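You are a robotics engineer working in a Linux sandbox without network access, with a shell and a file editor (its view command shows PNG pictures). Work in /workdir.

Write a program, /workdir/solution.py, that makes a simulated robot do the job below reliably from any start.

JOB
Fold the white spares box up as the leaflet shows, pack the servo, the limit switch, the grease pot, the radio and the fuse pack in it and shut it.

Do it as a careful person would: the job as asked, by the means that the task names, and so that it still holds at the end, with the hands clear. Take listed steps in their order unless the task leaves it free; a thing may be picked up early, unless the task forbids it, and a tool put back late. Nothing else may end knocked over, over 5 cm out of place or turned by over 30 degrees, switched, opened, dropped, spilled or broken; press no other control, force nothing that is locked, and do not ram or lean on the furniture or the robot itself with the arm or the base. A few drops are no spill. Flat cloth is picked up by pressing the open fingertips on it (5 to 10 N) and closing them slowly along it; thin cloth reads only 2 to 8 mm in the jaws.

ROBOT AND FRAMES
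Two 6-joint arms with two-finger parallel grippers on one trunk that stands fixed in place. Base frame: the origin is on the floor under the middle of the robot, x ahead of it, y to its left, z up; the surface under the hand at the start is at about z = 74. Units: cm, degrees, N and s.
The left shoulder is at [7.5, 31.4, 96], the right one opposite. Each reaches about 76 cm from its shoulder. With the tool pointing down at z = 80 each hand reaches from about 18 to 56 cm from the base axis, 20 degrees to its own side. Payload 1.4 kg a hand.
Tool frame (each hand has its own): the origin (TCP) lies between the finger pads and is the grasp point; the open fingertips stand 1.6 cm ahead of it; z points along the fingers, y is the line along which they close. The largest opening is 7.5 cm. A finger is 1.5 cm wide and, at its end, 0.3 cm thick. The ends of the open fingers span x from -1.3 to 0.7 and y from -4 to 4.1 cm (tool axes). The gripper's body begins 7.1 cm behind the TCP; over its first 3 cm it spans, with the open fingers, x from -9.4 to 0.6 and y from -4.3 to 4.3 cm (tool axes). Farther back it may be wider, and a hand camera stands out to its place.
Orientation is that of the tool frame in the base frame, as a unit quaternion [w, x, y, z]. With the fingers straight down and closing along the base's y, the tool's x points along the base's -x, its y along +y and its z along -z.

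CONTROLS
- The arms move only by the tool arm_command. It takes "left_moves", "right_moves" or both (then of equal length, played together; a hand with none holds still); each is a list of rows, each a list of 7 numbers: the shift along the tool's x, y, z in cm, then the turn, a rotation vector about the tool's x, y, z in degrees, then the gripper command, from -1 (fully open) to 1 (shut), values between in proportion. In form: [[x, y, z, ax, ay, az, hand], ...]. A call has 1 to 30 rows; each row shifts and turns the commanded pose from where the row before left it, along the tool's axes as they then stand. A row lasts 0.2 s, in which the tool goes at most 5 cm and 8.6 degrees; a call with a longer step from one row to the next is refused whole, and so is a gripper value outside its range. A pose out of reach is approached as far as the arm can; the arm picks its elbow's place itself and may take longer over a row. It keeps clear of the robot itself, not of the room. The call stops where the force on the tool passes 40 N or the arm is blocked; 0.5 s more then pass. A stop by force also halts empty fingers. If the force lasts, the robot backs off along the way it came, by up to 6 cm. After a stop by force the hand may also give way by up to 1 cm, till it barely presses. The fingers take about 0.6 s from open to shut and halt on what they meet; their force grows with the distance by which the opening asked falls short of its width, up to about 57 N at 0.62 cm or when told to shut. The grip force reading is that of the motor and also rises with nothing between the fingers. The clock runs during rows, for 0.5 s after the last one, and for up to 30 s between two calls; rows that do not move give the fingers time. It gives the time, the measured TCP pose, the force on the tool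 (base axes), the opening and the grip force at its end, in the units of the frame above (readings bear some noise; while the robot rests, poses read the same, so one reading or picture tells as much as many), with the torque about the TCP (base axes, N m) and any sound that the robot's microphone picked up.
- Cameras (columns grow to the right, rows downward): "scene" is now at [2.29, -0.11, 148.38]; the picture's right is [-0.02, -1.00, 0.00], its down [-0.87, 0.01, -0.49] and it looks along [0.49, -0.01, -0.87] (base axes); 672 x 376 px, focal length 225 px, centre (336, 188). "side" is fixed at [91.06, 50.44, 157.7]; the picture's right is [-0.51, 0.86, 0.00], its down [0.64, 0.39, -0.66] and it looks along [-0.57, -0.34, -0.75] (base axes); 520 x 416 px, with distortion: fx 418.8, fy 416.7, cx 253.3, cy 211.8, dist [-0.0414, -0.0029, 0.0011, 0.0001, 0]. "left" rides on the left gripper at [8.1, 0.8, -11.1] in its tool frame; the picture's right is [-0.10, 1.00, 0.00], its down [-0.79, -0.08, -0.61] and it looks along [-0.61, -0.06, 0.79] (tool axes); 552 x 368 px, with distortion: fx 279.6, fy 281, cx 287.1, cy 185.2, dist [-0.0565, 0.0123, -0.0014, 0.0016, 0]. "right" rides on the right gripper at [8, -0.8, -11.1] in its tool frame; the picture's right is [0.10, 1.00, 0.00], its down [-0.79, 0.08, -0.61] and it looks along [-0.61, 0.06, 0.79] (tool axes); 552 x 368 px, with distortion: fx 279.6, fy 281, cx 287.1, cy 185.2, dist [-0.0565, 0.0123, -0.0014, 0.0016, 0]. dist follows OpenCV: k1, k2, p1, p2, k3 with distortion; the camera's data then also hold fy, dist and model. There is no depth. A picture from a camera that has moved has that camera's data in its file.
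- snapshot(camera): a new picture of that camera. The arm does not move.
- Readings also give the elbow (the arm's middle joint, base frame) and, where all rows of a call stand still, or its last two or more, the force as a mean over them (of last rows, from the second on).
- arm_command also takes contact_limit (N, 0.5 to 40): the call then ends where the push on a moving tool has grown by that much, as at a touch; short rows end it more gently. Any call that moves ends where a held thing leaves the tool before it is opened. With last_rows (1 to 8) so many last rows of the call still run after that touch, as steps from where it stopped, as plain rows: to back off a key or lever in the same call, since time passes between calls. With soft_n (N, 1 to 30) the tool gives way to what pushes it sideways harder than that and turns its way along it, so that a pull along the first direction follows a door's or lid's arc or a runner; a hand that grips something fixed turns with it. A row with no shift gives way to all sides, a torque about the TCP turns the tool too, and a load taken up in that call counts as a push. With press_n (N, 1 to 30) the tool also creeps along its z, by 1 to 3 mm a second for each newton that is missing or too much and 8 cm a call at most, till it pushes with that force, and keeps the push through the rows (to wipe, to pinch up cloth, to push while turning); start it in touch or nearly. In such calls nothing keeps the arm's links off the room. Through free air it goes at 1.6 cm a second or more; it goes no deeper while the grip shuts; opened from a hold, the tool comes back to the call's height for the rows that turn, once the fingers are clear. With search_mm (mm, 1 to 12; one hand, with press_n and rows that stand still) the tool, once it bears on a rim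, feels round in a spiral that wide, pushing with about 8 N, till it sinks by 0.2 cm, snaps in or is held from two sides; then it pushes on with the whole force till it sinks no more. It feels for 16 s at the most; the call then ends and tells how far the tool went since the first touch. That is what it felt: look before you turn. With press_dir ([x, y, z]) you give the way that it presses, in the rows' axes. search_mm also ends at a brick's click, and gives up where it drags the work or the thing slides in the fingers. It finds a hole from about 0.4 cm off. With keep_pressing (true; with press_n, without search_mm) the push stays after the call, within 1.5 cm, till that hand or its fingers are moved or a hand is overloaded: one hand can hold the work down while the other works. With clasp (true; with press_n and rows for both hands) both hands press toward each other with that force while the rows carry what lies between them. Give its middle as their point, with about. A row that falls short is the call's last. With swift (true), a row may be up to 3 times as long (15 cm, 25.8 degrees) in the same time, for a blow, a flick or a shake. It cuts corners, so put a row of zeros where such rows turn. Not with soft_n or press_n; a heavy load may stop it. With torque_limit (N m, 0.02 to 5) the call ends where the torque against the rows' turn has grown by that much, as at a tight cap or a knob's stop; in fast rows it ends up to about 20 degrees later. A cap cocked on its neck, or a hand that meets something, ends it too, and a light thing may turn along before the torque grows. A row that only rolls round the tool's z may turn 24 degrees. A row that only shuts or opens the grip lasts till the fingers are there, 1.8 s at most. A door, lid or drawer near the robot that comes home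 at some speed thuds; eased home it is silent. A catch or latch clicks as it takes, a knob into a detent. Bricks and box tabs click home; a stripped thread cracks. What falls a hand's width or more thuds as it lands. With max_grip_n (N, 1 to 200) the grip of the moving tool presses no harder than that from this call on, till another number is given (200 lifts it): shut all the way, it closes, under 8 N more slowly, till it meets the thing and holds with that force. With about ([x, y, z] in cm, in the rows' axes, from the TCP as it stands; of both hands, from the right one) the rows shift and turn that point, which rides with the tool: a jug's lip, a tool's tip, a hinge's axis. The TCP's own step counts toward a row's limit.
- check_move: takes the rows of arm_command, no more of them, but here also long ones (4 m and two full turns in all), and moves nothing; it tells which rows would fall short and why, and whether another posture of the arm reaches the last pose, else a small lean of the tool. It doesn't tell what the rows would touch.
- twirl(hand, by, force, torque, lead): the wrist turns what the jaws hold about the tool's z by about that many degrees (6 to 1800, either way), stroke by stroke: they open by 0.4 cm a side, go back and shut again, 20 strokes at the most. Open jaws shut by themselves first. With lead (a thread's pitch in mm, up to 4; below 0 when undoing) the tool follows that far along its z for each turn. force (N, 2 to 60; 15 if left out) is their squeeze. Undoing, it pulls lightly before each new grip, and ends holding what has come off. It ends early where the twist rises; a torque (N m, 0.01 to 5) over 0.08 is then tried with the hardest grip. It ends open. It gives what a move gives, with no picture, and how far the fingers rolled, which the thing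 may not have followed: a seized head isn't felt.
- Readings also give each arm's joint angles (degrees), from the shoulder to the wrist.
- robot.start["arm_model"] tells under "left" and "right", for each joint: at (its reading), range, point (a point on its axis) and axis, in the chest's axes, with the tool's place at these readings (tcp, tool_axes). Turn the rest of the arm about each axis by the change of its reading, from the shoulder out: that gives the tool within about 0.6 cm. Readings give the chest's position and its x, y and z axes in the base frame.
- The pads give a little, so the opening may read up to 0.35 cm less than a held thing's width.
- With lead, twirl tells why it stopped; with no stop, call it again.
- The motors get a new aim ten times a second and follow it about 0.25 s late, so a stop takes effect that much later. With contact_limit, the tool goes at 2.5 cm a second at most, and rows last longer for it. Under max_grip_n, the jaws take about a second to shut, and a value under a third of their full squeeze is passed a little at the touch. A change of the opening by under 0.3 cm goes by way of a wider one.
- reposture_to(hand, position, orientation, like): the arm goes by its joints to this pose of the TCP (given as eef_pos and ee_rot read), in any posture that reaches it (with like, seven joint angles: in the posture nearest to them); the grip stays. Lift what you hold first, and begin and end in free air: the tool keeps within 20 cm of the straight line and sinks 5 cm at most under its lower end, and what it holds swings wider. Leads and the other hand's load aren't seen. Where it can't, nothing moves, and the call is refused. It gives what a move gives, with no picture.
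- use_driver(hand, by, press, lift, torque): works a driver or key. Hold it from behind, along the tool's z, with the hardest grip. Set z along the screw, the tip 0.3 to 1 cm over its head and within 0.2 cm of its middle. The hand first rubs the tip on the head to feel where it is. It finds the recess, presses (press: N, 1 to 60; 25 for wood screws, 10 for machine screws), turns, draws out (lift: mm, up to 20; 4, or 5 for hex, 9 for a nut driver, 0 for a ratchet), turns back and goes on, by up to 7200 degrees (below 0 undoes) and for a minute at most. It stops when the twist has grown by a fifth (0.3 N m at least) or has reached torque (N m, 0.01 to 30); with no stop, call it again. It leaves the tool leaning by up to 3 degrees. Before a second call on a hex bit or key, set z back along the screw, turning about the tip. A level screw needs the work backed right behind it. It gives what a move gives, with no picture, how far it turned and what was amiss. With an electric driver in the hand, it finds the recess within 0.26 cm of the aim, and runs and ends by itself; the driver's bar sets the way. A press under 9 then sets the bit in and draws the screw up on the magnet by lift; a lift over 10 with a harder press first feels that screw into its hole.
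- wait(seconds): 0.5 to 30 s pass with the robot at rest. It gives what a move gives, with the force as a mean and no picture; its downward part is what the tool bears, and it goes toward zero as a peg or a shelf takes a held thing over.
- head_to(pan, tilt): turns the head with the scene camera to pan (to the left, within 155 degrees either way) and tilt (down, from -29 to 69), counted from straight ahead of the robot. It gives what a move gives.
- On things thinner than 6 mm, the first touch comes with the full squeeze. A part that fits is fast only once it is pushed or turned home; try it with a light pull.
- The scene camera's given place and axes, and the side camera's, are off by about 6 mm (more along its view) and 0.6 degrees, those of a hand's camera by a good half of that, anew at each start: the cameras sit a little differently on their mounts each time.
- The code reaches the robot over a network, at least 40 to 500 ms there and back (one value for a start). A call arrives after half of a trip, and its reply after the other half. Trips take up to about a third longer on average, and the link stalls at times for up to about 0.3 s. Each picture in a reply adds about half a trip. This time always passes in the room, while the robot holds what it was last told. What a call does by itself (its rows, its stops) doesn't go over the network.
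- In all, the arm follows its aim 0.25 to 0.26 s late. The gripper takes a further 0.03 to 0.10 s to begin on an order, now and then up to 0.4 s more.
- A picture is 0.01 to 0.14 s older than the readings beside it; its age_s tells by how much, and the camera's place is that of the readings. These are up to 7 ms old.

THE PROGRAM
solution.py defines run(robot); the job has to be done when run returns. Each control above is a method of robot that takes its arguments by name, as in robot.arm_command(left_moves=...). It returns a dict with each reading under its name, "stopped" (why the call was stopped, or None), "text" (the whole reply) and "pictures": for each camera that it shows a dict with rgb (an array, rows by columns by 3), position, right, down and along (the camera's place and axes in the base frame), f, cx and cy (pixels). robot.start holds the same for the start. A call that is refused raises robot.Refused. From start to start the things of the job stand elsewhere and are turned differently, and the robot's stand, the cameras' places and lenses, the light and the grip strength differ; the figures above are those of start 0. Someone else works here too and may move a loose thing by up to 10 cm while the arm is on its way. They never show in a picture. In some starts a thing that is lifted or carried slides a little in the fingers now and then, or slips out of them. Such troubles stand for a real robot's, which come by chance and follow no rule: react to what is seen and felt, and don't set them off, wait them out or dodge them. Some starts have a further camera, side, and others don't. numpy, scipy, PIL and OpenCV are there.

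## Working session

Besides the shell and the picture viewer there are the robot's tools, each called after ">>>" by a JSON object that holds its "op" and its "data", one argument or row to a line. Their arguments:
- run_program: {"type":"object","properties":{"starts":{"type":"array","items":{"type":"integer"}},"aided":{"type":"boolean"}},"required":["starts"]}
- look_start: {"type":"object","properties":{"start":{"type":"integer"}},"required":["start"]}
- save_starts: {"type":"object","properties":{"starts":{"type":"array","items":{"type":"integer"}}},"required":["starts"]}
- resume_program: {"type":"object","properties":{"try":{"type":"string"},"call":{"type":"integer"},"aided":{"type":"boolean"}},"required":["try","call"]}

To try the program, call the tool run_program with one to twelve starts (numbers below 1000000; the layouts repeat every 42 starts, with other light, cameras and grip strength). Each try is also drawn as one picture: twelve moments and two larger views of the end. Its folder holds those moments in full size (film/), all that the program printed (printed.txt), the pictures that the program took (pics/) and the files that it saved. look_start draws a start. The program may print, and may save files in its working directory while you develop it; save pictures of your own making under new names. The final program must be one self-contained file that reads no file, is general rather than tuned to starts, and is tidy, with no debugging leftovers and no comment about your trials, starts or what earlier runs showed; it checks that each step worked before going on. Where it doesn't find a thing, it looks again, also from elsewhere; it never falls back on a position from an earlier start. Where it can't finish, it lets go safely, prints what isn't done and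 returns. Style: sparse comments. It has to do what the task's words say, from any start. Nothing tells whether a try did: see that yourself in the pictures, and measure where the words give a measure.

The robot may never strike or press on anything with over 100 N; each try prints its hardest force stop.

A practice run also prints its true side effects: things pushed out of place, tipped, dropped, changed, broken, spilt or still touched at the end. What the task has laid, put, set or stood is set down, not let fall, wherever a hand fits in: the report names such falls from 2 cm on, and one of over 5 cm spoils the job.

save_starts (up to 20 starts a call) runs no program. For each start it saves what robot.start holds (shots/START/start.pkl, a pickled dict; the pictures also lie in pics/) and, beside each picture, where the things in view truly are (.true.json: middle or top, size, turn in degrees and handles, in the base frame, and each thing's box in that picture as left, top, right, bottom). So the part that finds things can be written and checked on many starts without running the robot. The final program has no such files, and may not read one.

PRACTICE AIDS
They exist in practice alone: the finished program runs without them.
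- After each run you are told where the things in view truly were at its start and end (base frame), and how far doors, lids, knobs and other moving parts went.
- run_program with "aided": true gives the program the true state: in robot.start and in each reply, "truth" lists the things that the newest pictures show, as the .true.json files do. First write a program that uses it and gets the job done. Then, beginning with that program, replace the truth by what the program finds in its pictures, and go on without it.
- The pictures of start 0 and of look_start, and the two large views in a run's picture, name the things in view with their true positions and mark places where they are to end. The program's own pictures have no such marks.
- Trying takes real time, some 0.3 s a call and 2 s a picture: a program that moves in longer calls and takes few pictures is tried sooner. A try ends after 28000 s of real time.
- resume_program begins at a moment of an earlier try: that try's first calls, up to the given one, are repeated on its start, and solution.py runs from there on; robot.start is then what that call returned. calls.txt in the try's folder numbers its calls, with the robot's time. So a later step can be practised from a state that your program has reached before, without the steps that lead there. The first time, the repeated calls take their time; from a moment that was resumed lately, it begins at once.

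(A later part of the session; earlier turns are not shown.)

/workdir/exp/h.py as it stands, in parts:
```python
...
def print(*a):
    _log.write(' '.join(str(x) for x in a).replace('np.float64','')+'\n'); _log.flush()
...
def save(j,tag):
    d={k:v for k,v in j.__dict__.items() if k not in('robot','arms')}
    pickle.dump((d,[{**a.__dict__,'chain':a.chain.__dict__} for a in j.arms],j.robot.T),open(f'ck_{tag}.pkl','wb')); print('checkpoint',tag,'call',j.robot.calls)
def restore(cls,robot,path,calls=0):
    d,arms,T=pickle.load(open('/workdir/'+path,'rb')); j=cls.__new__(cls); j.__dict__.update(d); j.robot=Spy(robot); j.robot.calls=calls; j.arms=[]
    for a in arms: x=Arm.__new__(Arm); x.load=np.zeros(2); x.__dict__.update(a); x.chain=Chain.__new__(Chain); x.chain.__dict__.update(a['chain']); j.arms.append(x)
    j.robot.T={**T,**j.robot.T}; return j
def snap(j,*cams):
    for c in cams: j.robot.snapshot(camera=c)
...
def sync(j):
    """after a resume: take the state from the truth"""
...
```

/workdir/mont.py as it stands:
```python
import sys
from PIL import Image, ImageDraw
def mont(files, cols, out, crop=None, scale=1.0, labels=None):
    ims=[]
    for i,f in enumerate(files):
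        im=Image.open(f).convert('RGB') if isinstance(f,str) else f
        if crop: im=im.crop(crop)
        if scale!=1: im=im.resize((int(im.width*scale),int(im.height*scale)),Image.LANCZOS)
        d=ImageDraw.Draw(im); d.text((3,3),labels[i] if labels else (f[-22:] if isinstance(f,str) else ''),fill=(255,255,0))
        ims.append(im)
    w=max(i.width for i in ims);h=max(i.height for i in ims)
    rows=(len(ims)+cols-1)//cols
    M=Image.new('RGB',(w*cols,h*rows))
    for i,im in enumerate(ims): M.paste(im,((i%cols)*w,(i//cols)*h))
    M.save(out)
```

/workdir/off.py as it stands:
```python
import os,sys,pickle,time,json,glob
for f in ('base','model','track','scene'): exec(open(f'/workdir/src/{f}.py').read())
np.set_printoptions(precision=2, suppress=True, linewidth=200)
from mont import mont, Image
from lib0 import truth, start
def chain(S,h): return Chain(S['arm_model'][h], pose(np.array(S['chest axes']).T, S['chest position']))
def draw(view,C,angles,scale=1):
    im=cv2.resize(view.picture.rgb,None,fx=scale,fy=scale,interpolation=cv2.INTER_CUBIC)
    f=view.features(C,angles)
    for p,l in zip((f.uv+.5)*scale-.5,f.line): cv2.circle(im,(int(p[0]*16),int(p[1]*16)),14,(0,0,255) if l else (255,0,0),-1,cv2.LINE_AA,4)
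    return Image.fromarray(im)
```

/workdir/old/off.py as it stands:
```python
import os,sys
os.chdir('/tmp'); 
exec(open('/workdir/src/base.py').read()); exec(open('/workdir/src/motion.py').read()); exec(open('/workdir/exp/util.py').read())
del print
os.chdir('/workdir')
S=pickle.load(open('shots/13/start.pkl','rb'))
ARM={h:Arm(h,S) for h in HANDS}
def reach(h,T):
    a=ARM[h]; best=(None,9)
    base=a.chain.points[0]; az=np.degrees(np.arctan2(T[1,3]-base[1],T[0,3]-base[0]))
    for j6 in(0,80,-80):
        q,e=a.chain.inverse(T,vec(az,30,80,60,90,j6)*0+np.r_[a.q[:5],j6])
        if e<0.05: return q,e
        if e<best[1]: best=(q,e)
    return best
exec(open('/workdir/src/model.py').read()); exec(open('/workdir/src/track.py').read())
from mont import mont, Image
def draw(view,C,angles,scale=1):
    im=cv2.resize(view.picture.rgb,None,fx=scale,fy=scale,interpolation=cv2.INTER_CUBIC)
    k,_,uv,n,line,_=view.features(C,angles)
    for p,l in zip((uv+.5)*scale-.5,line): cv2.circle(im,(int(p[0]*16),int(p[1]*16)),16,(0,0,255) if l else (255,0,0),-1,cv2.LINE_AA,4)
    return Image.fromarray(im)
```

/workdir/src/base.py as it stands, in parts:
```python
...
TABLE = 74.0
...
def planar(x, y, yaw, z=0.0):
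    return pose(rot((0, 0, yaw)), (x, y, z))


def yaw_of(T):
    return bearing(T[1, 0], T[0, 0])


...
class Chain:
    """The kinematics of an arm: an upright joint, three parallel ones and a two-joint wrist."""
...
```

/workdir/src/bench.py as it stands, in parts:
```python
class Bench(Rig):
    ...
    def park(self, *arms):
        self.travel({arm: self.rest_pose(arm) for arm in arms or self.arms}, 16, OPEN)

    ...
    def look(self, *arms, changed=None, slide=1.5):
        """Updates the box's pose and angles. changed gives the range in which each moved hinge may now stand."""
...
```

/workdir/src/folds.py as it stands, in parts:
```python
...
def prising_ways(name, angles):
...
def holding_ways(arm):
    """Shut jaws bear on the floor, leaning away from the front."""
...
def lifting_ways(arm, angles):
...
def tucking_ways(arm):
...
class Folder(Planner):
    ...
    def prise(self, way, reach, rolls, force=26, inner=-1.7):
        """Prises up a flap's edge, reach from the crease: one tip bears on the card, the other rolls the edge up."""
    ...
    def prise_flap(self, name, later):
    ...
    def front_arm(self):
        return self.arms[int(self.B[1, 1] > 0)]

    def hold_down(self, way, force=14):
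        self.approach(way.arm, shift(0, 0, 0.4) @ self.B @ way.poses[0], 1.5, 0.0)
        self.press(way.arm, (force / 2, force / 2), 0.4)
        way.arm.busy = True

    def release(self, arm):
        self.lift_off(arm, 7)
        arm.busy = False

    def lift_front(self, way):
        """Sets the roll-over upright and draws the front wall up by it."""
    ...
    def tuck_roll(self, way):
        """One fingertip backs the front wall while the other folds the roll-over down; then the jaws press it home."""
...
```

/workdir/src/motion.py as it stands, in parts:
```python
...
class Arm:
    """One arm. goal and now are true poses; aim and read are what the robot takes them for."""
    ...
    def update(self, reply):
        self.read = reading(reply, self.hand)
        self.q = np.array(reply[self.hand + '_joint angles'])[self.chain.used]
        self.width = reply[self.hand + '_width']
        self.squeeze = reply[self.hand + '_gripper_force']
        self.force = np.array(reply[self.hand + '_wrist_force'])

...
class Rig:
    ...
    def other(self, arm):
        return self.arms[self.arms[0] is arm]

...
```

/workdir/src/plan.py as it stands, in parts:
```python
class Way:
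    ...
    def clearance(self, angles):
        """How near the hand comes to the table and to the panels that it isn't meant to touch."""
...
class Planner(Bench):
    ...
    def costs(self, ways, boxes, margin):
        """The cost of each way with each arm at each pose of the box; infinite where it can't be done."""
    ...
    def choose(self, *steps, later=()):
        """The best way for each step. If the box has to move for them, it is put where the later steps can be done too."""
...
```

>>> {"op": "resume_program", "data": {
  "try": "036_start13",
  "call": 175,
  "aided": true
}}

```text
start 13: the program ran to its end; ended at 548 s after 123 calls; force stops 0; side effects: none; picture: runs/039_start13/film.png
truly, at the start (base frame, cm): white spares box middle [41.7, 1.5, 74.1], turned 18.0 degrees; servo middle [62.0, -21.9, 75.0], turned 0.0 degrees; white spares box inside top [41.7, 1.7, 74.3], turned 18.0 degrees; limit switch middle [46.9, -24.4, 74.9], turned -113.0 degrees; grease pot middle [27.3, -25.6, 75.2], turned -82.0 degrees; radio middle [28.4, 48.6, 75.0], turned -118.0 degrees; fuse pack middle [50.3, 37.4, 75.1], turned 163.0 degrees; white spares box left front ear middle [34.8, -13.0, 74.1], turned to -0.0 degrees (shut 90.0, open 0.0); white spares box wall top middle [46.1, -12.2, 74.1], turned to -0.0 degrees (shut 90.0, open 0.0); white spares box inner wall middle [47.0, -14.8, 74.1], turned to 0.0 degrees (shut 90.0, open 0.0); white spares box front wall middle [45.3, -9.5, 74.1], turned to -0.0 degrees (shut 90.0, open 0.0); white spares box left side middle [31.2, -1.8, 74.1], turned to 0.0 degrees (shut 90.0, open 0.0); line sensor middle [34.0, -36.5, 75.8], turned -90.0 degrees; long spacer middle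 [45.0, -36.4, 76.3], turned -90.0 degrees; white spares box lid flap middle [31.6, 33.3, 74.1], turned to 0.0 degrees (shut 90.0, open 0.0); white spares box right front ear middle [55.9, -6.3, 74.1], turned to -0.0 degrees (shut 90.0, open 0.0)
truly, at the end (base frame, cm): white spares box middle [40.8, 0.4, 74.2], turned -30.0 degrees; servo middle [62.0, -21.9, 75.0], turned 0.0 degrees; white spares box inside top [40.9, 0.5, 74.3], turned -30.0 degrees; limit switch middle [46.9, -24.4, 74.9], turned -113.0 degrees; grease pot middle [27.3, -25.6, 75.2], turned -82.0 degrees; radio middle [28.4, 48.6, 75.0], turned -118.0 degrees; fuse pack middle [50.3, 37.4, 75.1], turned 164.0 degrees; battery cell middle [33.5, -48.0, 75.7], turned -90.0 degrees; gear motor middle [33.0, -54.5, 75.9], turned -90.0 degrees; battery cell middle [33.5, -42.5, 75.7], turned -90.0 degrees; line sensor middle [34.0, -36.5, 75.8], turned -90.0 degrees; parts board middle [38.5, -46.5, 75.0], turned -90.0 degrees; rover wheel middle [44.0, -55.5, 77.6], turned -172.0 degrees; long spacer middle [45.0, -49.0, 76.3], turned -90.0 degrees; long spacer middle [45.0, -44.8, 76.3], turned -90.0 degrees; long spacer middle [45.0, -40.6, 76.3], turned -90.0 degrees
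truly, parts that move: white spares box left front ear turns from 90 (shut) to 0 (open) degrees: -0 at the start, -0.8 to 134.4 on the way, 77 at the end; white spares box wall top turns from 90 (shut) to 0 (open) degrees: -0 at the start, -0.1 to 0.6 on the way, 0.5 at the end; white spares box inner wall turns from 90 (shut) to 0 (open) degrees: 0 at the start, 0 to 0.2 on the way, 0.2 at the end; white spares box front wall turns from 90 (shut) to 0 (open) degrees: -0 at the start, -0 to 1 on the way, 0.5 at the end; white spares box left side turns from 90 (shut) to 0 (open) degrees: 0 at the start, 0 to 134.6 on the way, 79.1 at the end; white spares box lid flap turns from 90 (shut) to 0 (open) degrees: 0 at the start, 0 to 0 on the way, 0 at the end; white spares box right front ear turns from 90 (shut) to 0 (open) degrees: -0 at the start, -1.3 to 120.3 on the way, 67.3 at the end; white spares box right back ear turns from 90 (shut) to 0 (open) degrees: 0.6 at the start, -1.3 to 135.6 on the way, 77 at the end
```

```bash
cd /workdir && ./show '[-6:]' | cut -c1-260
```

```text
/workdir/runs/039_start13
aim-read left [0.52 0.47]
aim-read right [0.37 0.85]
[179 322s] look   B=(37.7,1.3,14.6) true(38.7,1.2,14) side+=70/70 side-=69/69 share 0.69
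   crease 135,-1,-1/1/3.48/17
[205 366s] look right side+ B=(37.4,1.3,14.2) true(38.3,1.3,13) side+=79/80 side-=69/69 share 0.69
   crease 135,-1,-1/0/3.42/19
[232 413s] look left side- B=(37.4,1.5,14.1) true(38.2,1.3,13) side+=79/79 side-=79/79 share 0.64
checkpoint walls call 232
   bent 134,80/53/0.21/2
[245 436s] look left back ear+ B=(38.4,0.8,18.9) true(39.6,0.7,18) side+=79/80 back ear+=76/77 side-=79/79 share 0.68
   bent 134,78/53/0.21/8
[257 464s] look right front ear- B=(38.2,1.3,23.1) true(39.3,1.2,22) side+=80/80 back ear+=76/77 side-=80/78 front ear-=2/77 share 0.63
   slid [38.17  1.32] 5.130994683079717 [38.52  1.47] 6.16707991448151
[268 484s] look left  B=(38.9,1.1,5.6) true(39.6,1.3,5) side+=80/80 back ear+=76/77 side-=81/77 front ear-=2/77 share 0.62
   bent 121,79/53/0.20/-2
[282 517s] look right back ear- B=(36.6,-1.3,-13.7) true(37.5,-1.7,-14) side+=80/80 back ear+=76/77 side-=81/79 front ear-=2/77 back ear-=63/64 share 0.76
   bent 119,80/53/0.20/1
[295 542s] look right front ear+ B=(39.6,0.6,-29.2) true(40.8,0.4,-30) side+=79/80 front ear+=68/67 back ear+=76/77 side-=81/79 front ear-=2/77 back ear-=63/64? share 0.61
checkpoint ears call 295
```

View /workdir/v/a.png

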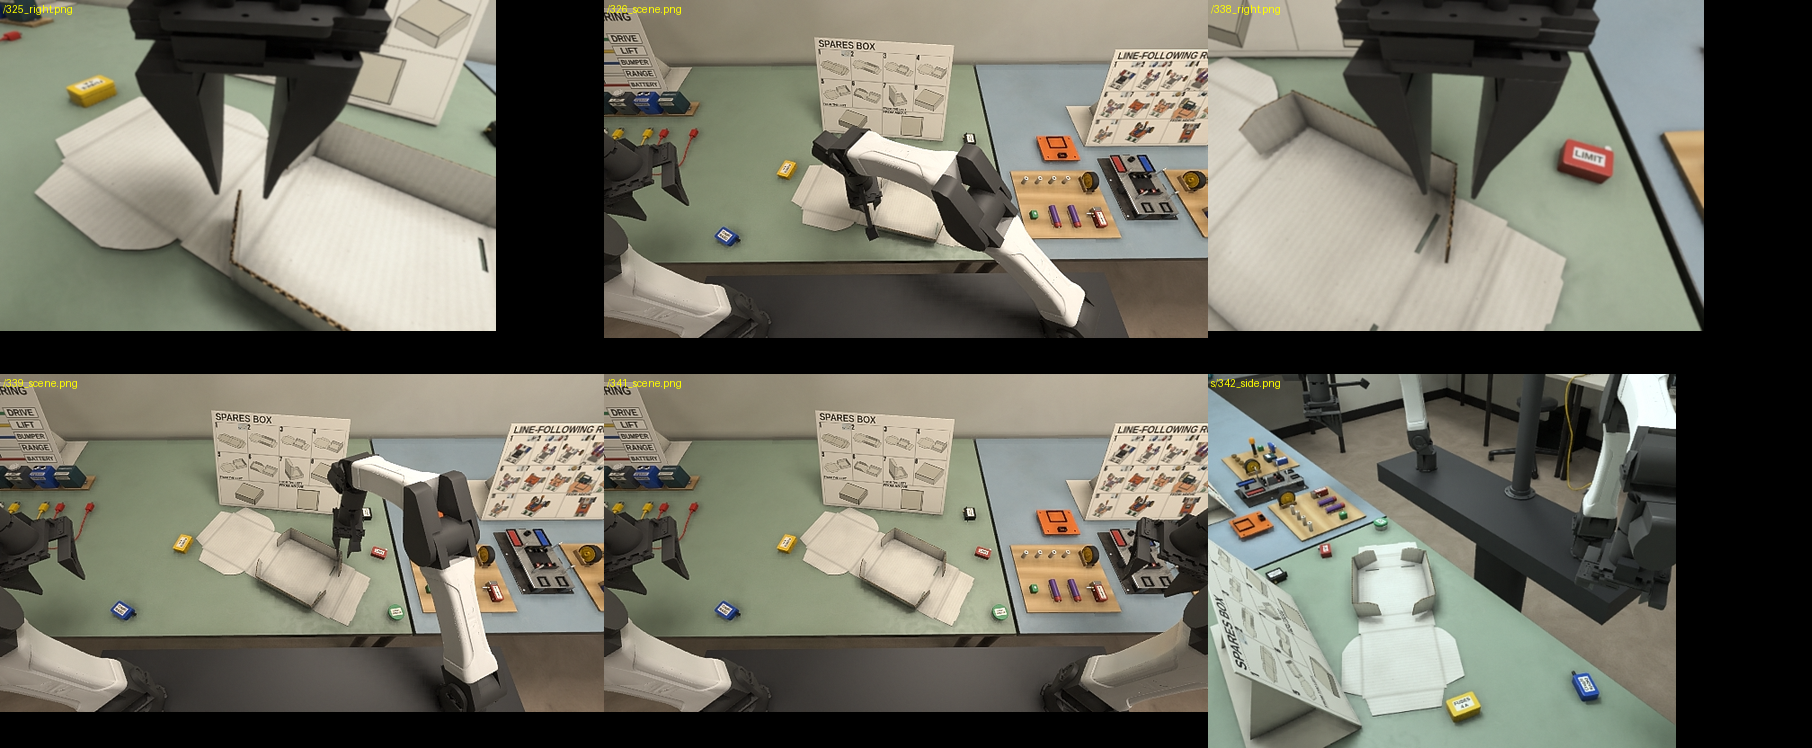

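```bash
cd /workdir; ls -l --time-style=full-iso runs/039_start13 | head -20; tail -3 runs/039_start13/calls.txt; cat lk.py; cat > exp/e20.py <<'E'
@guarded
def run(robot):
    j=restore(Folder,robot,'runs/039_start13/ck_ears.pkl',295); L,R=j.arms
    sync(j)
    j.watch=('top','inner')
    W=j.front_arm(); Hd=j.other(W)
    for k in range(3):
        if j.angles['roll']<11: j.prise_flap('roll',[lifting_ways(W,j.angles),holding_ways(Hd),tucking_ways(W)])
    if j.angles['roll']<11: return
    save(j,'prised')
    lift,hold,tuck=j.choose(lifting_ways(W,j.angles),holding_ways(Hd),tucking_ways(W))
    j.hold_down(hold)
    j.watch=('front','top','inner','front ear-','front ear+','side-','side+')
    j.lift_front(lift)
    save(j,'lifted')
    if j.robot.T['front']<30: return
    j.tuck_roll(tuck)
    j.release(Hd)
    j.look(W,changed={'front':(0,110),'roll':(0,190),'side+':(60,100),'side-':(60,100)})
    save(j,'front')
    j.park(); snap(j,'scene','side')
E
./b2 exp/e20.py
```

```text
total 11864
-rw-r--r-- 1 agent agent    6750 1970-01-01 00:00:00.000000000 +0000 calls.txt
-rw-r--r-- 1 agent agent    8568 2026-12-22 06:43:35.399174330 +0000 ck_ears.pkl
-rw-r--r-- 1 agent agent    8534 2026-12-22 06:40:45.623069216 +0000 ck_walls.pkl
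-rw-r--r-- 1 agent agent   89500 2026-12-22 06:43:38.961507938 +0000 data.pkl
drwxr-xr-x 2 agent agent    4096 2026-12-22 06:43:59.262433543 +0000 film
-rw-r--r-- 1 agent agent 1501341 1970-01-01 00:00:00.000000000 +0000 film.png
-rw-r--r-- 1 agent agent    1326 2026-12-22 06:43:35.399174330 +0000 log.txt
-rw-r--r-- 1 agent agent  766668 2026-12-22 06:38:40.025816022 +0000 look_179.pkl
-rw-r--r-- 1 agent agent 1379184 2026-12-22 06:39:47.465507889 +0000 look_205.pkl
-rw-r--r-- 1 agent agent 1379196 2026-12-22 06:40:44.769522006 +0000 look_232.pkl
-rw-r--r-- 1 agent agent 1379202 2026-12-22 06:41:18.062426744 +0000 look_245.pkl
-rw-r--r-- 1 agent agent 1379223 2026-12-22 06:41:53.466428237 +0000 look_257.pkl
-rw-r--r-- 1 agent agent 1379191 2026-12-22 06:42:14.808573017 +0000 look_268.pkl
-rw-r--r-- 1 agent agent 1379203 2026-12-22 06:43:00.060651654 +0000 look_282.pkl
-rw-r--r-- 1 agent agent 1379236 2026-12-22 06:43:34.611085366 +0000 look_295.pkl
drwxr-xr-x 2 agent agent    4096 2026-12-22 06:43:40.527921008 +0000 pics
-rw-r--r-- 1 agent agent       0 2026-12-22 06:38:35.800217980 +0000 printed.txt
-rw-r--r-- 1 agent agent   73841 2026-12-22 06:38:35.269398710 +0000 solution.py
296 547.3 s arm_command
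297 547.4 s snapshot
298 547.6 s snapshot
exec(open('/workdir/off.py').read())
for f in ('motion','calib','bench'): exec(open(f'/workdir/src/{f}.py').read())
def load(path):
    d=pickle.load(open(path,'rb')); vs=[]
    for p,doubt in d['views']:
        P=Picture.__new__(Picture); P.balls=[]; P.__dict__.update(p); vs.append(View(P,doubt))
    j=Bench.__new__(Bench); j.B=d['B']; j.angles=d['angles']; return j,vs,d
def crop(view,B,im,scale):
    if view.picture.rgb.shape[1]!=672: return im.rotate(180)
    c=view.picture.project(apply(B,(0,6,0)))*scale; return im.crop((int(c[0]-138*scale),int(c[1]-92*scale),int(c[0]+138*scale),int(c[1]+92*scale))).resize((552,368))
def show(paths,out='/workdir/v/a.png',cols=4,scale=0.7,raw=False):
    ims=[];lab=[]
    for p in paths:
        j,vs,d=load(p); fit=j.interpret(vs,d['changed'],d['slide'])
        for v,C in zip(vs,fit.cameras):
            s=2 if v.picture.rgb.shape[1]==672 else 1
            ims.append(crop(v,fit.B,draw(v,inv(fit.B)@(C if not raw else shift(0,0,-500)),fit.angles,s),s)); lab.append(p[-7:-4])
    mont(ims,cols,out,labels=lab,scale=scale)

def table(paths):
    for p in paths:
        j,vs,d=load(p); t=time.time(); fit=j.interpret(vs,d['changed'],d['slide']); T=d['T']
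        print(p[-22:],'B %.1f %.1f %.1f'%(fit.B[0,3],fit.B[1,3],yaw_of(fit.B)),T.get('box',[[0,0],0])[0][:2],T.get('box',[0,0])[1],' '.join(f"{n}={a:.0f}/{T.get(n,-99):.0f}"+(f'~{fit.spread[n]:.1f}s{fit.share(family(n),12):.2f}' if n in d['changed'] else '') for n,a in fit.angles.items() if abs(a)>2 or abs(T.get(n,0))>2),'share %.2f %.1fs'%(fit.share(),time.time()-t))
if __name__=='__main__':
    if sys.argv[1]=='-t': table(sys.argv[2:])
    else: show(sys.argv[1:],cols=2 if len(sys.argv)<5 else 4,scale=1 if len(sys.argv)<5 else 0.7)
```

>>> {"op": "resume_program", "data": {
  "try": "039_start13",
  "call": 295,
  "aided": true
}}

```text
start 13: the program ran to its end; ended at 542 s after 4 calls; force stops 0; side effects: none; picture: runs/040_start13/film.png
truly, at the start (base frame, cm): white spares box middle [41.7, 1.5, 74.1], turned 18.0 degrees; servo middle [62.0, -21.9, 75.0], turned 0.0 degrees; white spares box inside top [41.7, 1.7, 74.3], turned 18.0 degrees; limit switch middle [46.9, -24.4, 74.9], turned -113.0 degrees; grease pot middle [27.3, -25.6, 75.2], turned -82.0 degrees; radio middle [28.4, 48.6, 75.0], turned -118.0 degrees; fuse pack middle [50.3, 37.4, 75.1], turned 163.0 degrees; white spares box left front ear middle [34.8, -13.0, 74.1], turned to -0.0 degrees (shut 90.0, open 0.0); white spares box wall top middle [46.1, -12.2, 74.1], turned to -0.0 degrees (shut 90.0, open 0.0); white spares box inner wall middle [47.0, -14.8, 74.1], turned to 0.0 degrees (shut 90.0, open 0.0); white spares box front wall middle [45.3, -9.5, 74.1], turned to -0.0 degrees (shut 90.0, open 0.0); white spares box left side middle [31.2, -1.8, 74.1], turned to 0.0 degrees (shut 90.0, open 0.0); line sensor middle [34.0, -36.5, 75.8], turned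 -90.0 degrees; long spacer middle [45.0, -36.4, 76.3], turned -90.0 degrees; white spares box lid flap middle [31.6, 33.3, 74.1], turned to 0.0 degrees (shut 90.0, open 0.0); white spares box right front ear middle [55.9, -6.3, 74.1], turned to -0.0 degrees (shut 90.0, open 0.0)
truly, at the end (base frame, cm): white spares box middle [39.8, 0.2, 74.2], turned -26.0 degrees; servo middle [62.0, -21.9, 75.0], turned 0.0 degrees; white spares box inside top [39.9, 0.3, 74.3], turned -26.0 degrees; limit switch middle [46.9, -24.4, 74.9], turned -113.0 degrees; grease pot middle [27.3, -25.6, 75.2], turned -82.0 degrees; radio middle [28.4, 48.6, 75.0], turned -118.0 degrees; fuse pack middle [50.3, 37.4, 75.1], turned 163.0 degrees; white spares box right front ear middle [41.3, -11.4, 77.0], turned to 71.7 degrees (shut 90.0, open 0.0); white spares box front wall middle [34.8, -10.3, 74.2], turned to 0.6 degrees (shut 90.0, open 0.0); white spares box right side middle [48.0, -3.8, 76.6], turned to 80.3 degrees (shut 90.0, open 0.0); white spares box wall top middle [33.6, -12.8, 74.2], turned to 0.3 degrees (shut 90.0, open 0.0); white spares box inner wall middle [32.4, -15.3, 74.3], turned to 0.0 degrees (shut 90.0, open 0.0); white spares box left front ear middle [30.0, -5.6, 77.1], turned to 76.9 degrees (shut 90.0, open 0.0); white spares box left side middle [31.6, 4.1, 76.6], turned to 79.2 degrees (shut 90.0, open 0.0); white spares box right back ear middle [49.8, 5.9, 77.0], turned to 75.2 degrees (shut 90.0, open 0.0); white spares box back wall middle [44.9, 10.6, 74.2], turned to -0.0 degrees (shut 90.0, open 0.0)
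truly, parts that move: white spares box left front ear turns from 90 (shut) to 0 (open) degrees: -0 at the start, -2.8 to 135.2 on the way, 76.9 at the end; white spares box wall top turns from 90 (shut) to 0 (open) degrees: -0 at the start, -0.1 to 0.3 on the way, 0.3 at the end; white spares box inner wall turns from 90 (shut) to 0 (open) degrees: 0 at the start, 0 to 0 on the way, 0 at the end; white spares box front wall turns from 90 (shut) to 0 (open) degrees: -0 at the start, -0 to 1 on the way, 0.6 at the end; white spares box left side turns from 90 (shut) to 0 (open) degrees: 0 at the start, 0 to 135.8 on the way, 79.2 at the end; white spares box lid flap turns from 90 (shut) to 0 (open) degrees: 0 at the start, 0 to 0 on the way, 0 at the end; white spares box right front ear turns from 90 (shut) to 0 (open) degrees: -0 at the start, -2.6 to 127.3 on the way, 71.7 at the end; white spares box right back ear turns from 90 (shut) to 0 (open) degrees: 0.6 at the start, -2.6 to 133.8 on the way, 75.2 at the end
```

```bash
cd /workdir; ./show '[-12:]' | cut -c1-330
```

```text
/workdir/runs/040_start13
aim-read left [0.17 0.47]
aim-read right [0.36 1.26]
[299 541s] look   B=(38.9,0.2,-25.2) true(39.8,0.2,-26) side+=81/80 front ear+=72/72 back ear+=75/75 side-=80/79 front ear-=77/77 back ear-=64/64? share 0.61
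STOP Trouble no way was found to reach the box
```

```bash
cd /workdir && cat off.py; cat > pl.py <<'E'
import sys,os
os.chdir('/tmp')
for f in 'base model track scene motion calib bench plan folds items job'.split():
    if os.path.exists(f'/workdir/src/{f}.py'): exec(compile(open(f'/workdir/src/{f}.py').read(),f,'exec'))
import pickle,time
np.set_printoptions(precision=2, suppress=True, linewidth=200)
def load(path,cls=None):
    cls=cls or Folder
    d,arms,T=pickle.load(open('/workdir/'+path,'rb')); j=cls.__new__(cls); j.__dict__.update(d); j.arms=[]
    for a in arms: x=Arm.__new__(Arm); x.load=np.zeros(2); x.__dict__.update(a); x.chain=Chain.__new__(Chain); x.chain.__dict__.update(a['chain']); j.arms.append(x)
    j.T=T
    def slide(goal): print('slide',j.B[:2,3],yaw_of(j.B),'->',goal[:2,3],yaw_of(goal)); j.B=goal
    j.slide_box=slide
    return j
E
cat > /tmp/t.py <<'E'
exec(open('/workdir/pl.py').read())
j=load('runs/039_start13/ck_ears.pkl')
j.angles['front ear-']=77; j.B=planar(38.9,0.2,-25.2,TABLE)
print(j.edge,j.bounds,j.angles)
ws=prising_ways('roll',j.angles)
print([round(w.clearance(j.angles),1) for w in ws])
print(j.costs(ws,j.B[None],3)[0].T)
E
python3 /tmp/t.py
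```

```text
import os,sys,pickle,time,json,glob
for f in ('base','model','track','scene'): exec(open(f'/workdir/src/{f}.py').read())
np.set_printoptions(precision=2, suppress=True, linewidth=200)
from mont import mont, Image
from lib0 import truth, start
def chain(S,h): return Chain(S['arm_model'][h], pose(np.array(S['chest axes']).T, S['chest position']))
def draw(view,C,angles,scale=1):
    im=cv2.resize(view.picture.rgb,None,fx=scale,fy=scale,interpolation=cv2.INTER_CUBIC)
    f=view.features(C,angles)
    for p,l in zip((f.uv+.5)*scale-.5,f.line): cv2.circle(im,(int(p[0]*16),int(p[1]*16)),14,(0,0,255) if l else (255,0,0),-1,cv2.LINE_AA,4)
    return Image.fromarray(im)
21.5 (array([ 15. , -26.6]), array([58.88, 49.6 ])) {'front': 0.1, 'roll': 0.0, 'back': -0.0, 'lid': 0.0, 'flap': 0.0, 'side+': np.float64(79.35421635614873), 'front ear+': np.float64(68.42111359638417), 'back ear+': np.float64(76.10993578875373), 'wing+': 0.2, 'side-': np.float64(81.28435819741915), 'front ear-': 77, 'back ear-': np.float64(63.24862682306093), 'wing-': 0.0}
[np.float64(0.0), np.float64(0.0), np.float64(0.1), np.float64(0.1), np.float64(0.0), np.float64(0.1), np.float64(0.1), np.float64(0.1), np.float64(0.0), np.float64(0.0), np.float64(0.0), np.float64(0.4), np.float64(0.0), np.float64(0.0), np.float64(0.0), np.float64(0.7), np.float64(0.0), np.float64(0.0), np.float64(0.4), np.float64(0.0), np.float64(0.0), np.float64(0.0), np.float64(0.0), np.float64(0.0)]
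[[ inf  inf  inf  inf  inf  inf 3.89  inf  inf  inf  inf  inf  inf  inf  inf 5.54  inf  inf  inf  inf  inf  inf  inf 4.41]
 [ inf 2.21  inf  inf 2.4  0.   3.89  inf 3.66  inf  inf  inf 2.75 0.   2.   5.54 4.9   inf  inf  inf 3.5  0.   2.   4.  ]]
```

```bash
cd /workdir && python3 - <<'E'
p='exp/e20.py'; s=open(p).read()
s=s.replace("""        if j.angles['roll']<11: j.prise_flap('roll',[lifting_ways(W,j.angles),holding_ways(Hd),tucking_ways(W)])
""","""        if j.angles['roll']<11:
            ws=[w for w in prising_ways('roll',j.angles) if w.pitch>=10]
            for w in ws: w.touches=w.touches+['front ear+','front ear-']; w.cost+=abs(w.H[0,3])
            way=j.choose(ws,later=[lifting_ways(W,j.angles),holding_ways(Hd),tucking_ways(W)])
            print(way.pitch,way.side,way.H[:2,3]); j.watch=('top','inner','front ear-','front ear+')
            j.prise(way,4.89,(46,),inner=-1.25)
            j.look(way.arm,changed={'roll':(0,50)})
""")
open(p,'w').write(s)
E
./b2 exp/e20.py
```

```text
(no output)
```

>>> {"op": "resume_program", "data": {
  "try": "039_start13",
  "call": 295,
  "aided": true
}}

```text
start 13: the program ran to its end; ended at 694 s after 116 calls; force stops 2, the hardest at 52 N; side effects: spares inner is still touched; picture: runs/041_start13/film.png
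truly, at the start (base frame, cm): white spares box middle [41.7, 1.5, 74.1], turned 18.0 degrees; servo middle [62.0, -21.9, 75.0], turned 0.0 degrees; white spares box inside top [41.7, 1.7, 74.3], turned 18.0 degrees; limit switch middle [46.9, -24.4, 74.9], turned -113.0 degrees; grease pot middle [27.3, -25.6, 75.2], turned -82.0 degrees; radio middle [28.4, 48.6, 75.0], turned -118.0 degrees; fuse pack middle [50.3, 37.4, 75.1], turned 163.0 degrees; white spares box left front ear middle [34.8, -13.0, 74.1], turned to -0.0 degrees (shut 90.0, open 0.0); white spares box wall top middle [46.1, -12.2, 74.1], turned to -0.0 degrees (shut 90.0, open 0.0); white spares box inner wall middle [47.0, -14.8, 74.1], turned to 0.0 degrees (shut 90.0, open 0.0); white spares box front wall middle [45.3, -9.5, 74.1], turned to -0.0 degrees (shut 90.0, open 0.0); white spares box left side middle [31.2, -1.8, 74.1], turned to 0.0 degrees (shut 90.0, open 0.0); line sensor middle [34.0, -36.5, 75.8], turned -90.0 degrees; long spacer middle [45.0, -36.4, 76.3], turned -90.0 degrees; white spares box lid flap middle [31.6, 33.3, 74.1], turned to 0.0 degrees (shut 90.0, open 0.0); white spares box right front ear middle [55.9, -6.3, 74.1], turned to -0.0 degrees (shut 90.0, open 0.0)
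truly, at the end (base frame, cm): white spares box middle [41.6, 3.0, 74.2], turned -27.0 degrees; servo middle [62.0, -21.9, 75.0], turned 0.0 degrees; white spares box inside top [41.6, 3.2, 74.3], turned -27.0 degrees; limit switch middle [46.9, -24.4, 74.9], turned -113.0 degrees; grease pot middle [27.3, -25.6, 75.2], turned -82.0 degrees; radio middle [28.4, 48.6, 75.0], turned -118.0 degrees; fuse pack middle [50.4, 39.4, 75.1], turned -174.0 degrees; white spares box inner wall middle [35.7, -8.3, 81.0], turned to 30.1 degrees (shut 90.0, open 0.0); white spares box wall top middle [35.9, -7.9, 78.4], turned to 1.9 degrees (shut 90.0, open 0.0); white spares box front wall middle [36.7, -6.5, 76.1], turned to 53.1 degrees (shut 90.0, open 0.0); white spares box right front ear middle [43.2, -8.6, 77.4], turned to 74.5 degrees (shut 90.0, open 0.0); white spares box left front ear middle [31.4, -2.4, 77.3], turned to 77.6 degrees (shut 90.0, open 0.0); white spares box right side middle [49.9, -1.3, 76.5], turned to 71.8 degrees (shut 90.0, open 0.0); white spares box left side middle [33.3, 7.3, 76.5], turned to 74.5 degrees (shut 90.0, open 0.0); white spares box right back ear middle [52.0, 8.3, 77.3], turned to 74.9 degrees (shut 90.0, open 0.0); white spares box left back ear middle [40.0, 15.1, 77.2], turned to 64.2 degrees (shut 90.0, open 0.0)
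truly, parts that move: white spares box left front ear turns from 90 (shut) to 0 (open) degrees: -0 at the start, -0 to 87.6 on the way, 77.6 at the end; white spares box wall top turns from 90 (shut) to 0 (open) degrees: -0 at the start, -4.6 to 13.5 on the way, 1.9 at the end; white spares box inner wall turns from 90 (shut) to 0 (open) degrees: 0 at the start, -0.1 to 71.7 on the way, 30.1 at the end; white spares box front wall turns from 90 (shut) to 0 (open) degrees: -0 at the start, -1.7 to 83.8 on the way, 53.1 at the end; white spares box left side turns from 90 (shut) to 0 (open) degrees: 0 at the start, 0 to 79.2 on the way, 74.5 at the end; white spares box lid flap turns from 90 (shut) to 0 (open) degrees: 0 at the start, 0 to 0 on the way, 0 at the end; white spares box right front ear turns from 90 (shut) to 0 (open) degrees: -0 at the start, -0 to 105.8 on the way, 74.5 at the end; white spares box right side turns from 90 (shut) to 0 (open) degrees: 80.3 at the start, 71.8 to 92 on the way, 71.8 at the end
```

```bash
cd /workdir; ./show '[-12:]' | cut -c1-430
```

```text
/workdir/runs/041_start13
aim-read left [0.17 0.47]
aim-read right [0.36 1.26]
[299 541s] look   B=(38.9,0.2,-25.2) true(39.8,0.2,-26) side+=81/80 front ear+=72/72 back ear+=75/75 side-=80/79 front ear-=77/77 back ear-=64/64? share 0.60
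10 -1 [  0.   -14.41]
   !! 316 stopped in row 3 (right hand): the held thing left the tool; the commanded pose is now the measured one []
   !! 317 stopped in row 9 (right hand): the force on the tool passed its limit at 52 N (the readings are from after the []
   pinch |1,-0,77,72/15/5.38/28/-0.14 4,3,77,72/14/5.35/27/-0.17/-0.1 7,7,77,72/14/5.32/27/-0.17/-0.1 10,10,77,72/12/5.28/26/-0.18/-0.1 14,13,77,73/10/5.28/26/-0.22/-0.2 11,22,77,80/14/4.90/23/-0.12/-0.1 11,28,77,94/12/4.85/23/-0.19/-0.0 6,38,77,103/10/4.30/20/0.32/0.0 1,18,77,106/0/5.07/4/0.65/0.2 -5,5,77,73/0/5.72/8/0.94
[320 570s] look right roll B=(39.6,0.5,-25.0) true(40.4,0.4,-26) roll=2/13 side+=81/80 front ear+=72/73 back ear+=75/75? side-=80/79 front ear-=77/77 back ear-=64/64? share 0.51
10 -1 [  0.   -14.41]
   !! 337 stopped in row 3 (right hand): the held thing left the tool; the commanded pose is now the measured one []
   pinch |1,15,77,73/15/5.39/27/-0.33 1,21,77,73/13/5.35/27/-0.27/-0.0 2,27,77,73/10/5.32/27/-0.29/-0.1 4,32,77,73/10/5.14/25/-0.26/-0.1 4,38,77,73/15/4.65/23/0.12/-0.0 4,45,77,81/13/4.62/25/-0.07/0.1 2,31,77,87/0/4.18/0/0.58/0.1 -4,10,77,73/0/5.73/33/0.92
[341 598s] look right roll B=(39.4,0.7,-25.3) true(40.4,0.5,-26) roll=10/17 side+=81/80 front ear+=73/73 back ear+=76/75? side-=80/79 front ear-=78/77 back ear-=64/64? share 0.54
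10 -1 [  0.   -14.41]
   !! 357 stopped in row 3 (right hand): the held thing left the tool; the commanded pose is now the measured one []
   pinch |0,18,77,73/15/5.33/28/-0.10 1,24,77,73/12/5.27/28/-0.09/-0.1 2,31,77,73/9/5.24/27/-0.18/-0.1 2,37,77,73/9/5.09/25/-0.31/-0.2 2,43,77,73/15/4.56/21/0.19/-0.1 2,50,77,79/11/4.51/23/0.07/0.0 6,50,77,84/1/4.16/5/0.54/0.1 -1,23,77,73/0/5.68/31/0.66
[361 624s] look right roll B=(39.8,0.7,-26.3) true(40.8,0.5,-27) roll=18/22 side+=81/80 front ear+=74/73 back ear+=76/75? side-=80/79 front ear-=79/77 back ear-=65/64? share 0.56
checkpoint prised call 361
   stood 6,12,72,77,73,79,80/52/0.23/1
   carried 51,4,39,78,73,78,77/53/0.23/-2
   !! 376 None right hand out of reach, approached as far as the arm can: row 4 (row 4: the arm would meet the other arm; short by 0.6 cm and 1.0 degrees)
   carried 77,-0,22,86,73,76,75/53/0.23/-4
[381 663s] look right front,roll,front ear+,front ear- B=(40.1,0.5,-26.1) true(40.7,0.6,-27) front=23/41 roll=69/38 side+=81/75 front ear+=74/73? back ear+=76/75 side-=80/76 front ear-=88/78 back ear-=65/64 share 0.51
checkpoint lifted call 381
   tuck 37,1,37,78,73,76,75/0/4.27/4 [ 3.12 -0.28  5.19]
   !! 387 stopped in row 7 (right hand): the force on the tool passed its limit at 40 N (the readings are from after the []
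   tuck 48,-1,37,77,73,76,75/0/4.27/3 [-0.06 -0.59  5.46]
   tuck 35,-0,37,77,73,76,75/2/4.04/6 [-0.26 -0.71  4.  ]
   tuck 52,-0,37,78,75,76,75/1/3.98/1 [-1.52 -0.12  3.89]
   tuck 55,-0,36,78,76,76,75/1/3.35/1 [-1.46 -0.09  3.22]
   tuck 58,-0,36,79,77,75,75/0/2.77/1 [-1.04 -0.09  2.51]
   tuck 57,3,36,78,77,75,75/6/1.72/2 [-0.52 -0.2   2.28]
   tuck 64,5,36,81,80,75,75/10/1.22/9 [-0.78 -0.18  2.49]
   shut 84,-2,9,88,87,74,75/21/0.25/10 ['stops so far: 2, the hardest at 52 N']
STOP Trouble the box was not made out
```

View /workdir/v/a.png

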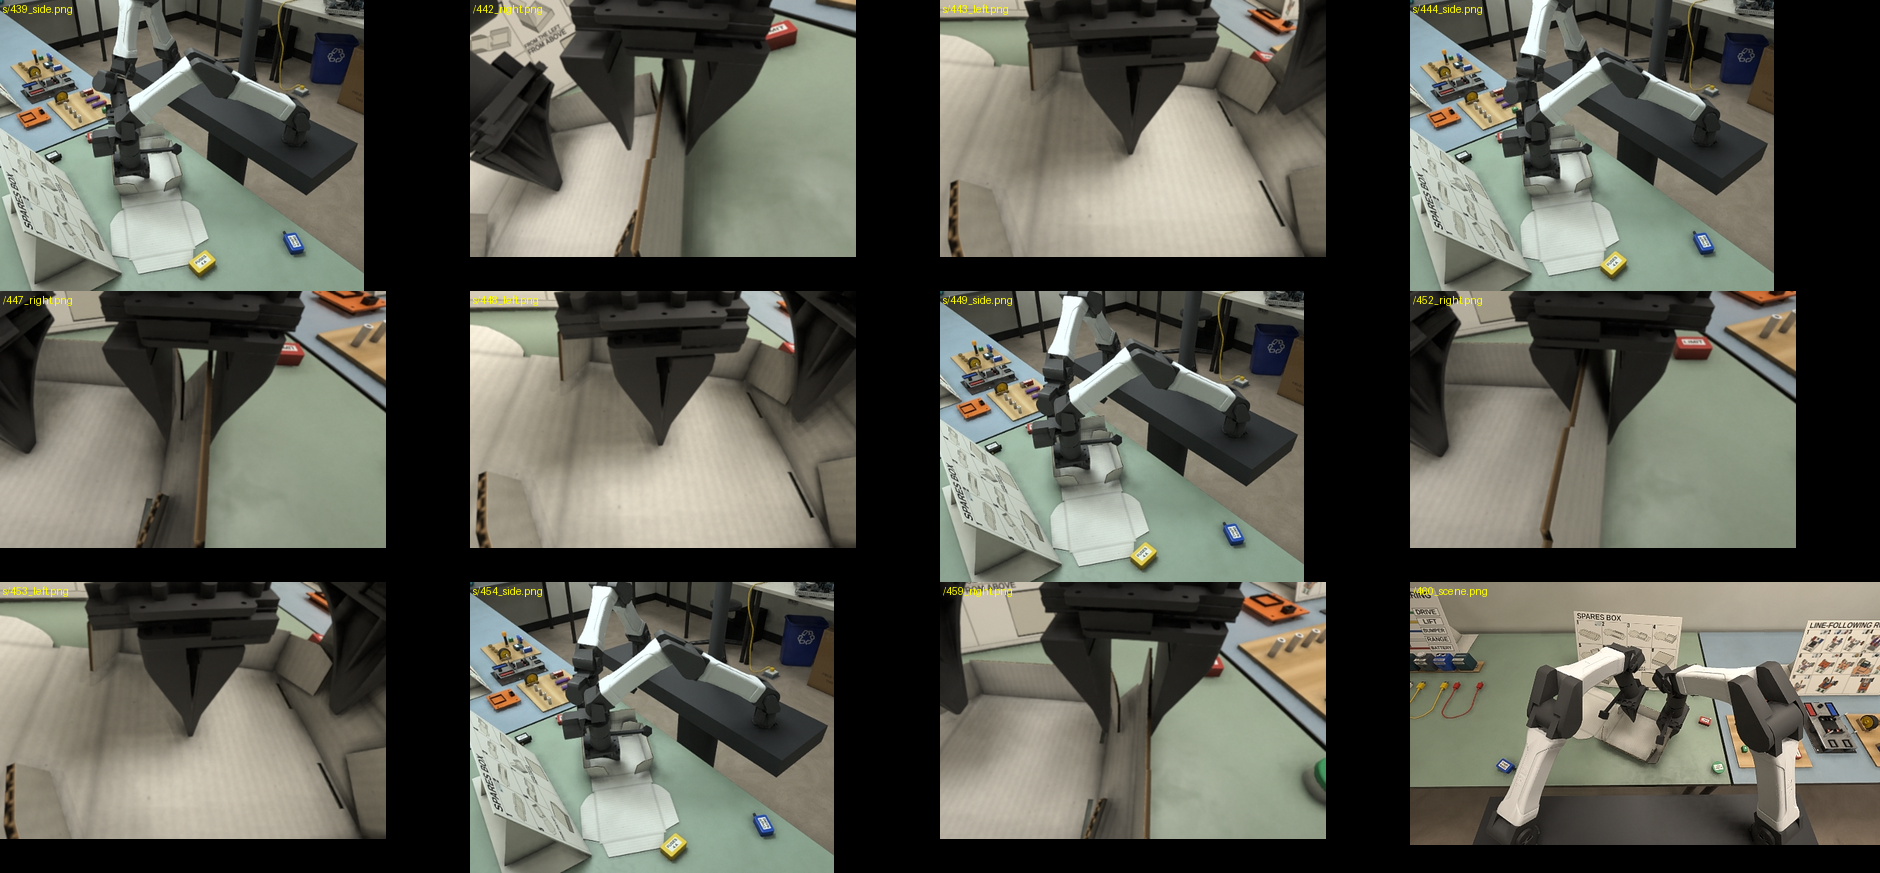

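```bash
cd /workdir && ls runs/041_start13/pics/*.png | tail -22 | xargs -n1 basename | tr '\n' ' '; ls runs/041_start13/film; sed -n '378,392p' runs/041_start13/calls.txt; python3 - <<'E'
import sys; sys.path.insert(0,'/workdir')
from mont import *
import glob
f=sorted(glob.glob('/workdir/runs/041_start13/pics/*.png'))[-16:-11]+sorted(glob.glob('/workdir/runs/041_start13/film/*'))[-4:-3]
mont([Image.open(x).rotate(0 if 'side' in x or 'scene' in x or 'film' in x else 180) for x in f],3,'/workdir/v/a.png',labels=[x[-14:] for x in f],scale=1)
E
```

```text
367_right.png 368_scene.png 388_right.png 389_scene.png 408_right.png 409_scene.png 429_right.png 430_scene.png 437_right.png 438_left.png 439_side.png 442_right.png 443_left.png 444_side.png 447_right.png 448_left.png 449_side.png 452_right.png 453_left.png 454_side.png 459_right.png 460_scene.png 00_541s.png
01_541s.png
02_542s.png
03_542s.png
04_571s.png
05_598s.png
06_598s.png
07_624s.png
08_660s.png
09_663s.png
10_694s.png
11_694s.png
378 661.6 s arm_command
379 662.7 s arm_command
380 662.8 s snapshot
381 663.0 s snapshot
382 668.1 s arm_command
383 669.4 s arm_command
384 670.2 s arm_command
385 671.0 s arm_command
386 673.3 s arm_command
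387 675.4 s arm_command
388 675.5 s snapshot
389 675.7 s snapshot
390 675.9 s snapshot
391 677.9 s arm_command
392 679.9 s arm_command
```

View /workdir/v/a.png

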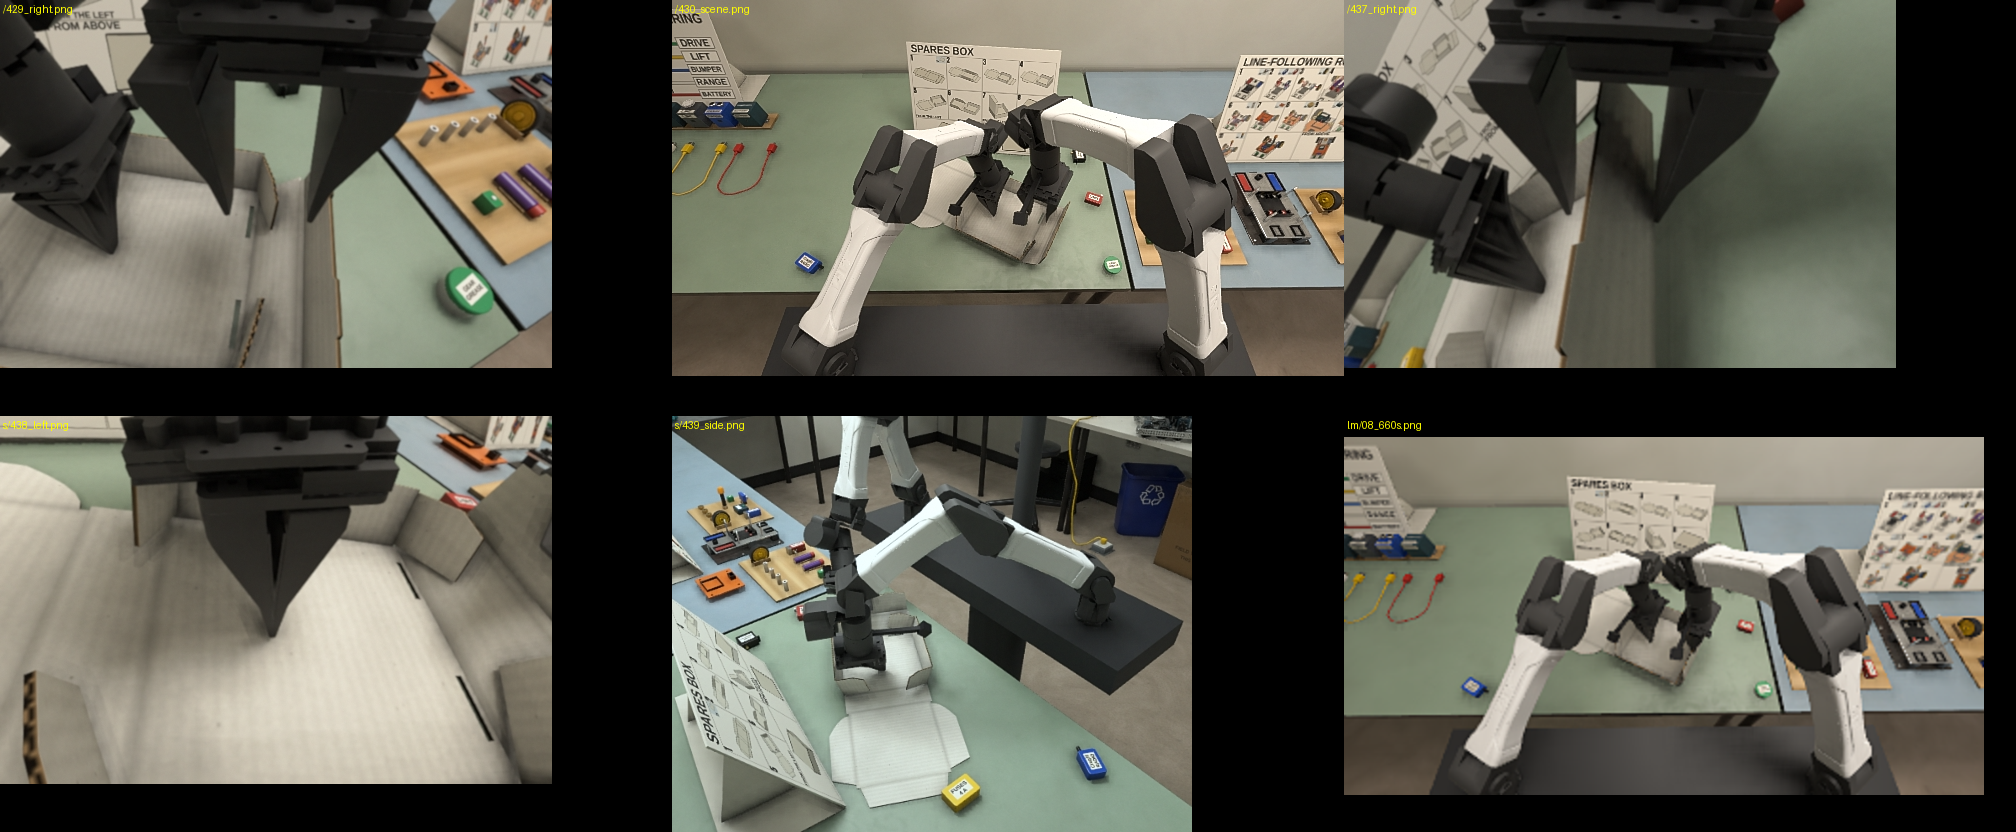

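```bash
cd /workdir && cut -c1-200 runs/032_start13/log.txt | head -20; ls runs/032_start13/pics/*.png | xargs -n1 basename | tr '\n' ' ';  python3 - <<'E'
import sys; sys.path.insert(0,'/workdir')
from mont import *
import glob
f=[x for x in sorted(glob.glob('/workdir/runs/032_start13/pics/*.png')) if 'right' in x or 'left' in x][2:10]
mont([Image.open(x).rotate(0 if 'side' in x or 'scene' in x or 'film' in x else 180) for x in f],4,'/workdir/v/a.png',labels=[x[-14:] for x in f],scale=0.85)
E
```

```text
aim-read left [0.84 1.33]
aim-read right [0.49 0.99]
[320 561s] look   B=(36.9,-2.8,-14.0) true(37.9,-2.9,-14) front=43/43 roll=42/42 side+=63/63 front ear+=66/66? back ear+=65/65 side-=63/64 front ear-=64/64 back ear-=65/65 share 0.64
 0.0
   tuck 61,5,57,74,74,64,63/0/4.17/5 [ 2.85 -0.25  5.36]
   tuck 92,6,55,104,105,65,63/0/4.17/4 [-0.98 -0.22  5.16]
   tuck 99,7,55,117,117,68,63/0/4.12/3 [-1.84 -0.07  5.04]
   tuck 100,10,55,121,122,69,63/0/3.94/17 [-2.06 -0.18  5.05]
   tuck 100,14,55,125,125,70,63/0/3.34/31 [-2.21 -0.41  4.78]
   !! 335 stopped in row 4 (right hand): the force on the tool passed its limit at 43 N (the readings are from after the []
   tuck 100,12,60,126,130,71,63/0/3.08/18 [-2.4  -0.19  5.45]
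   !! 339 stopped in row 6 (right hand): the force on the tool passed its limit at 48 N (the readings are from after the []
   tuck 100,12,62,128,129,71,63/0/2.73/14 [-2.28 -0.25  5.39]
   !! 340 stopped in row 6 (right hand): the force on the tool passed its limit at 42 N (the readings are from after the []
   tuck 109,39,35,154,154,64,63/0/1.26/13 [-3.07 -0.25  4.92]
   shut 112,35,35,153,153,60,63/40/0.01/13 ['stops so far: 3, the hardest at 48 N']
[349 591s] look right front,roll,side+,side- B=(37.0,-2.5,-13.7) true(37.9,-2.8,-14) front=88/69 roll=19/61 side+=63/63? front ear+=66/87 back ear+=65/65 side-=55/57 front ear-=65/87 back ear-=65/65 s
checkpoint front call 352
364_scene.png 365_scene.png 366_left.png 367_right.png 368_scene.png 374_right.png 375_left.png 376_side.png 379_right.png 380_left.png 381_side.png 384_right.png 385_left.png 386_side.png 389_right.png 390_left.png 391_side.png 396_right.png 397_scene.png 399_scene.png 400_side.png 
```

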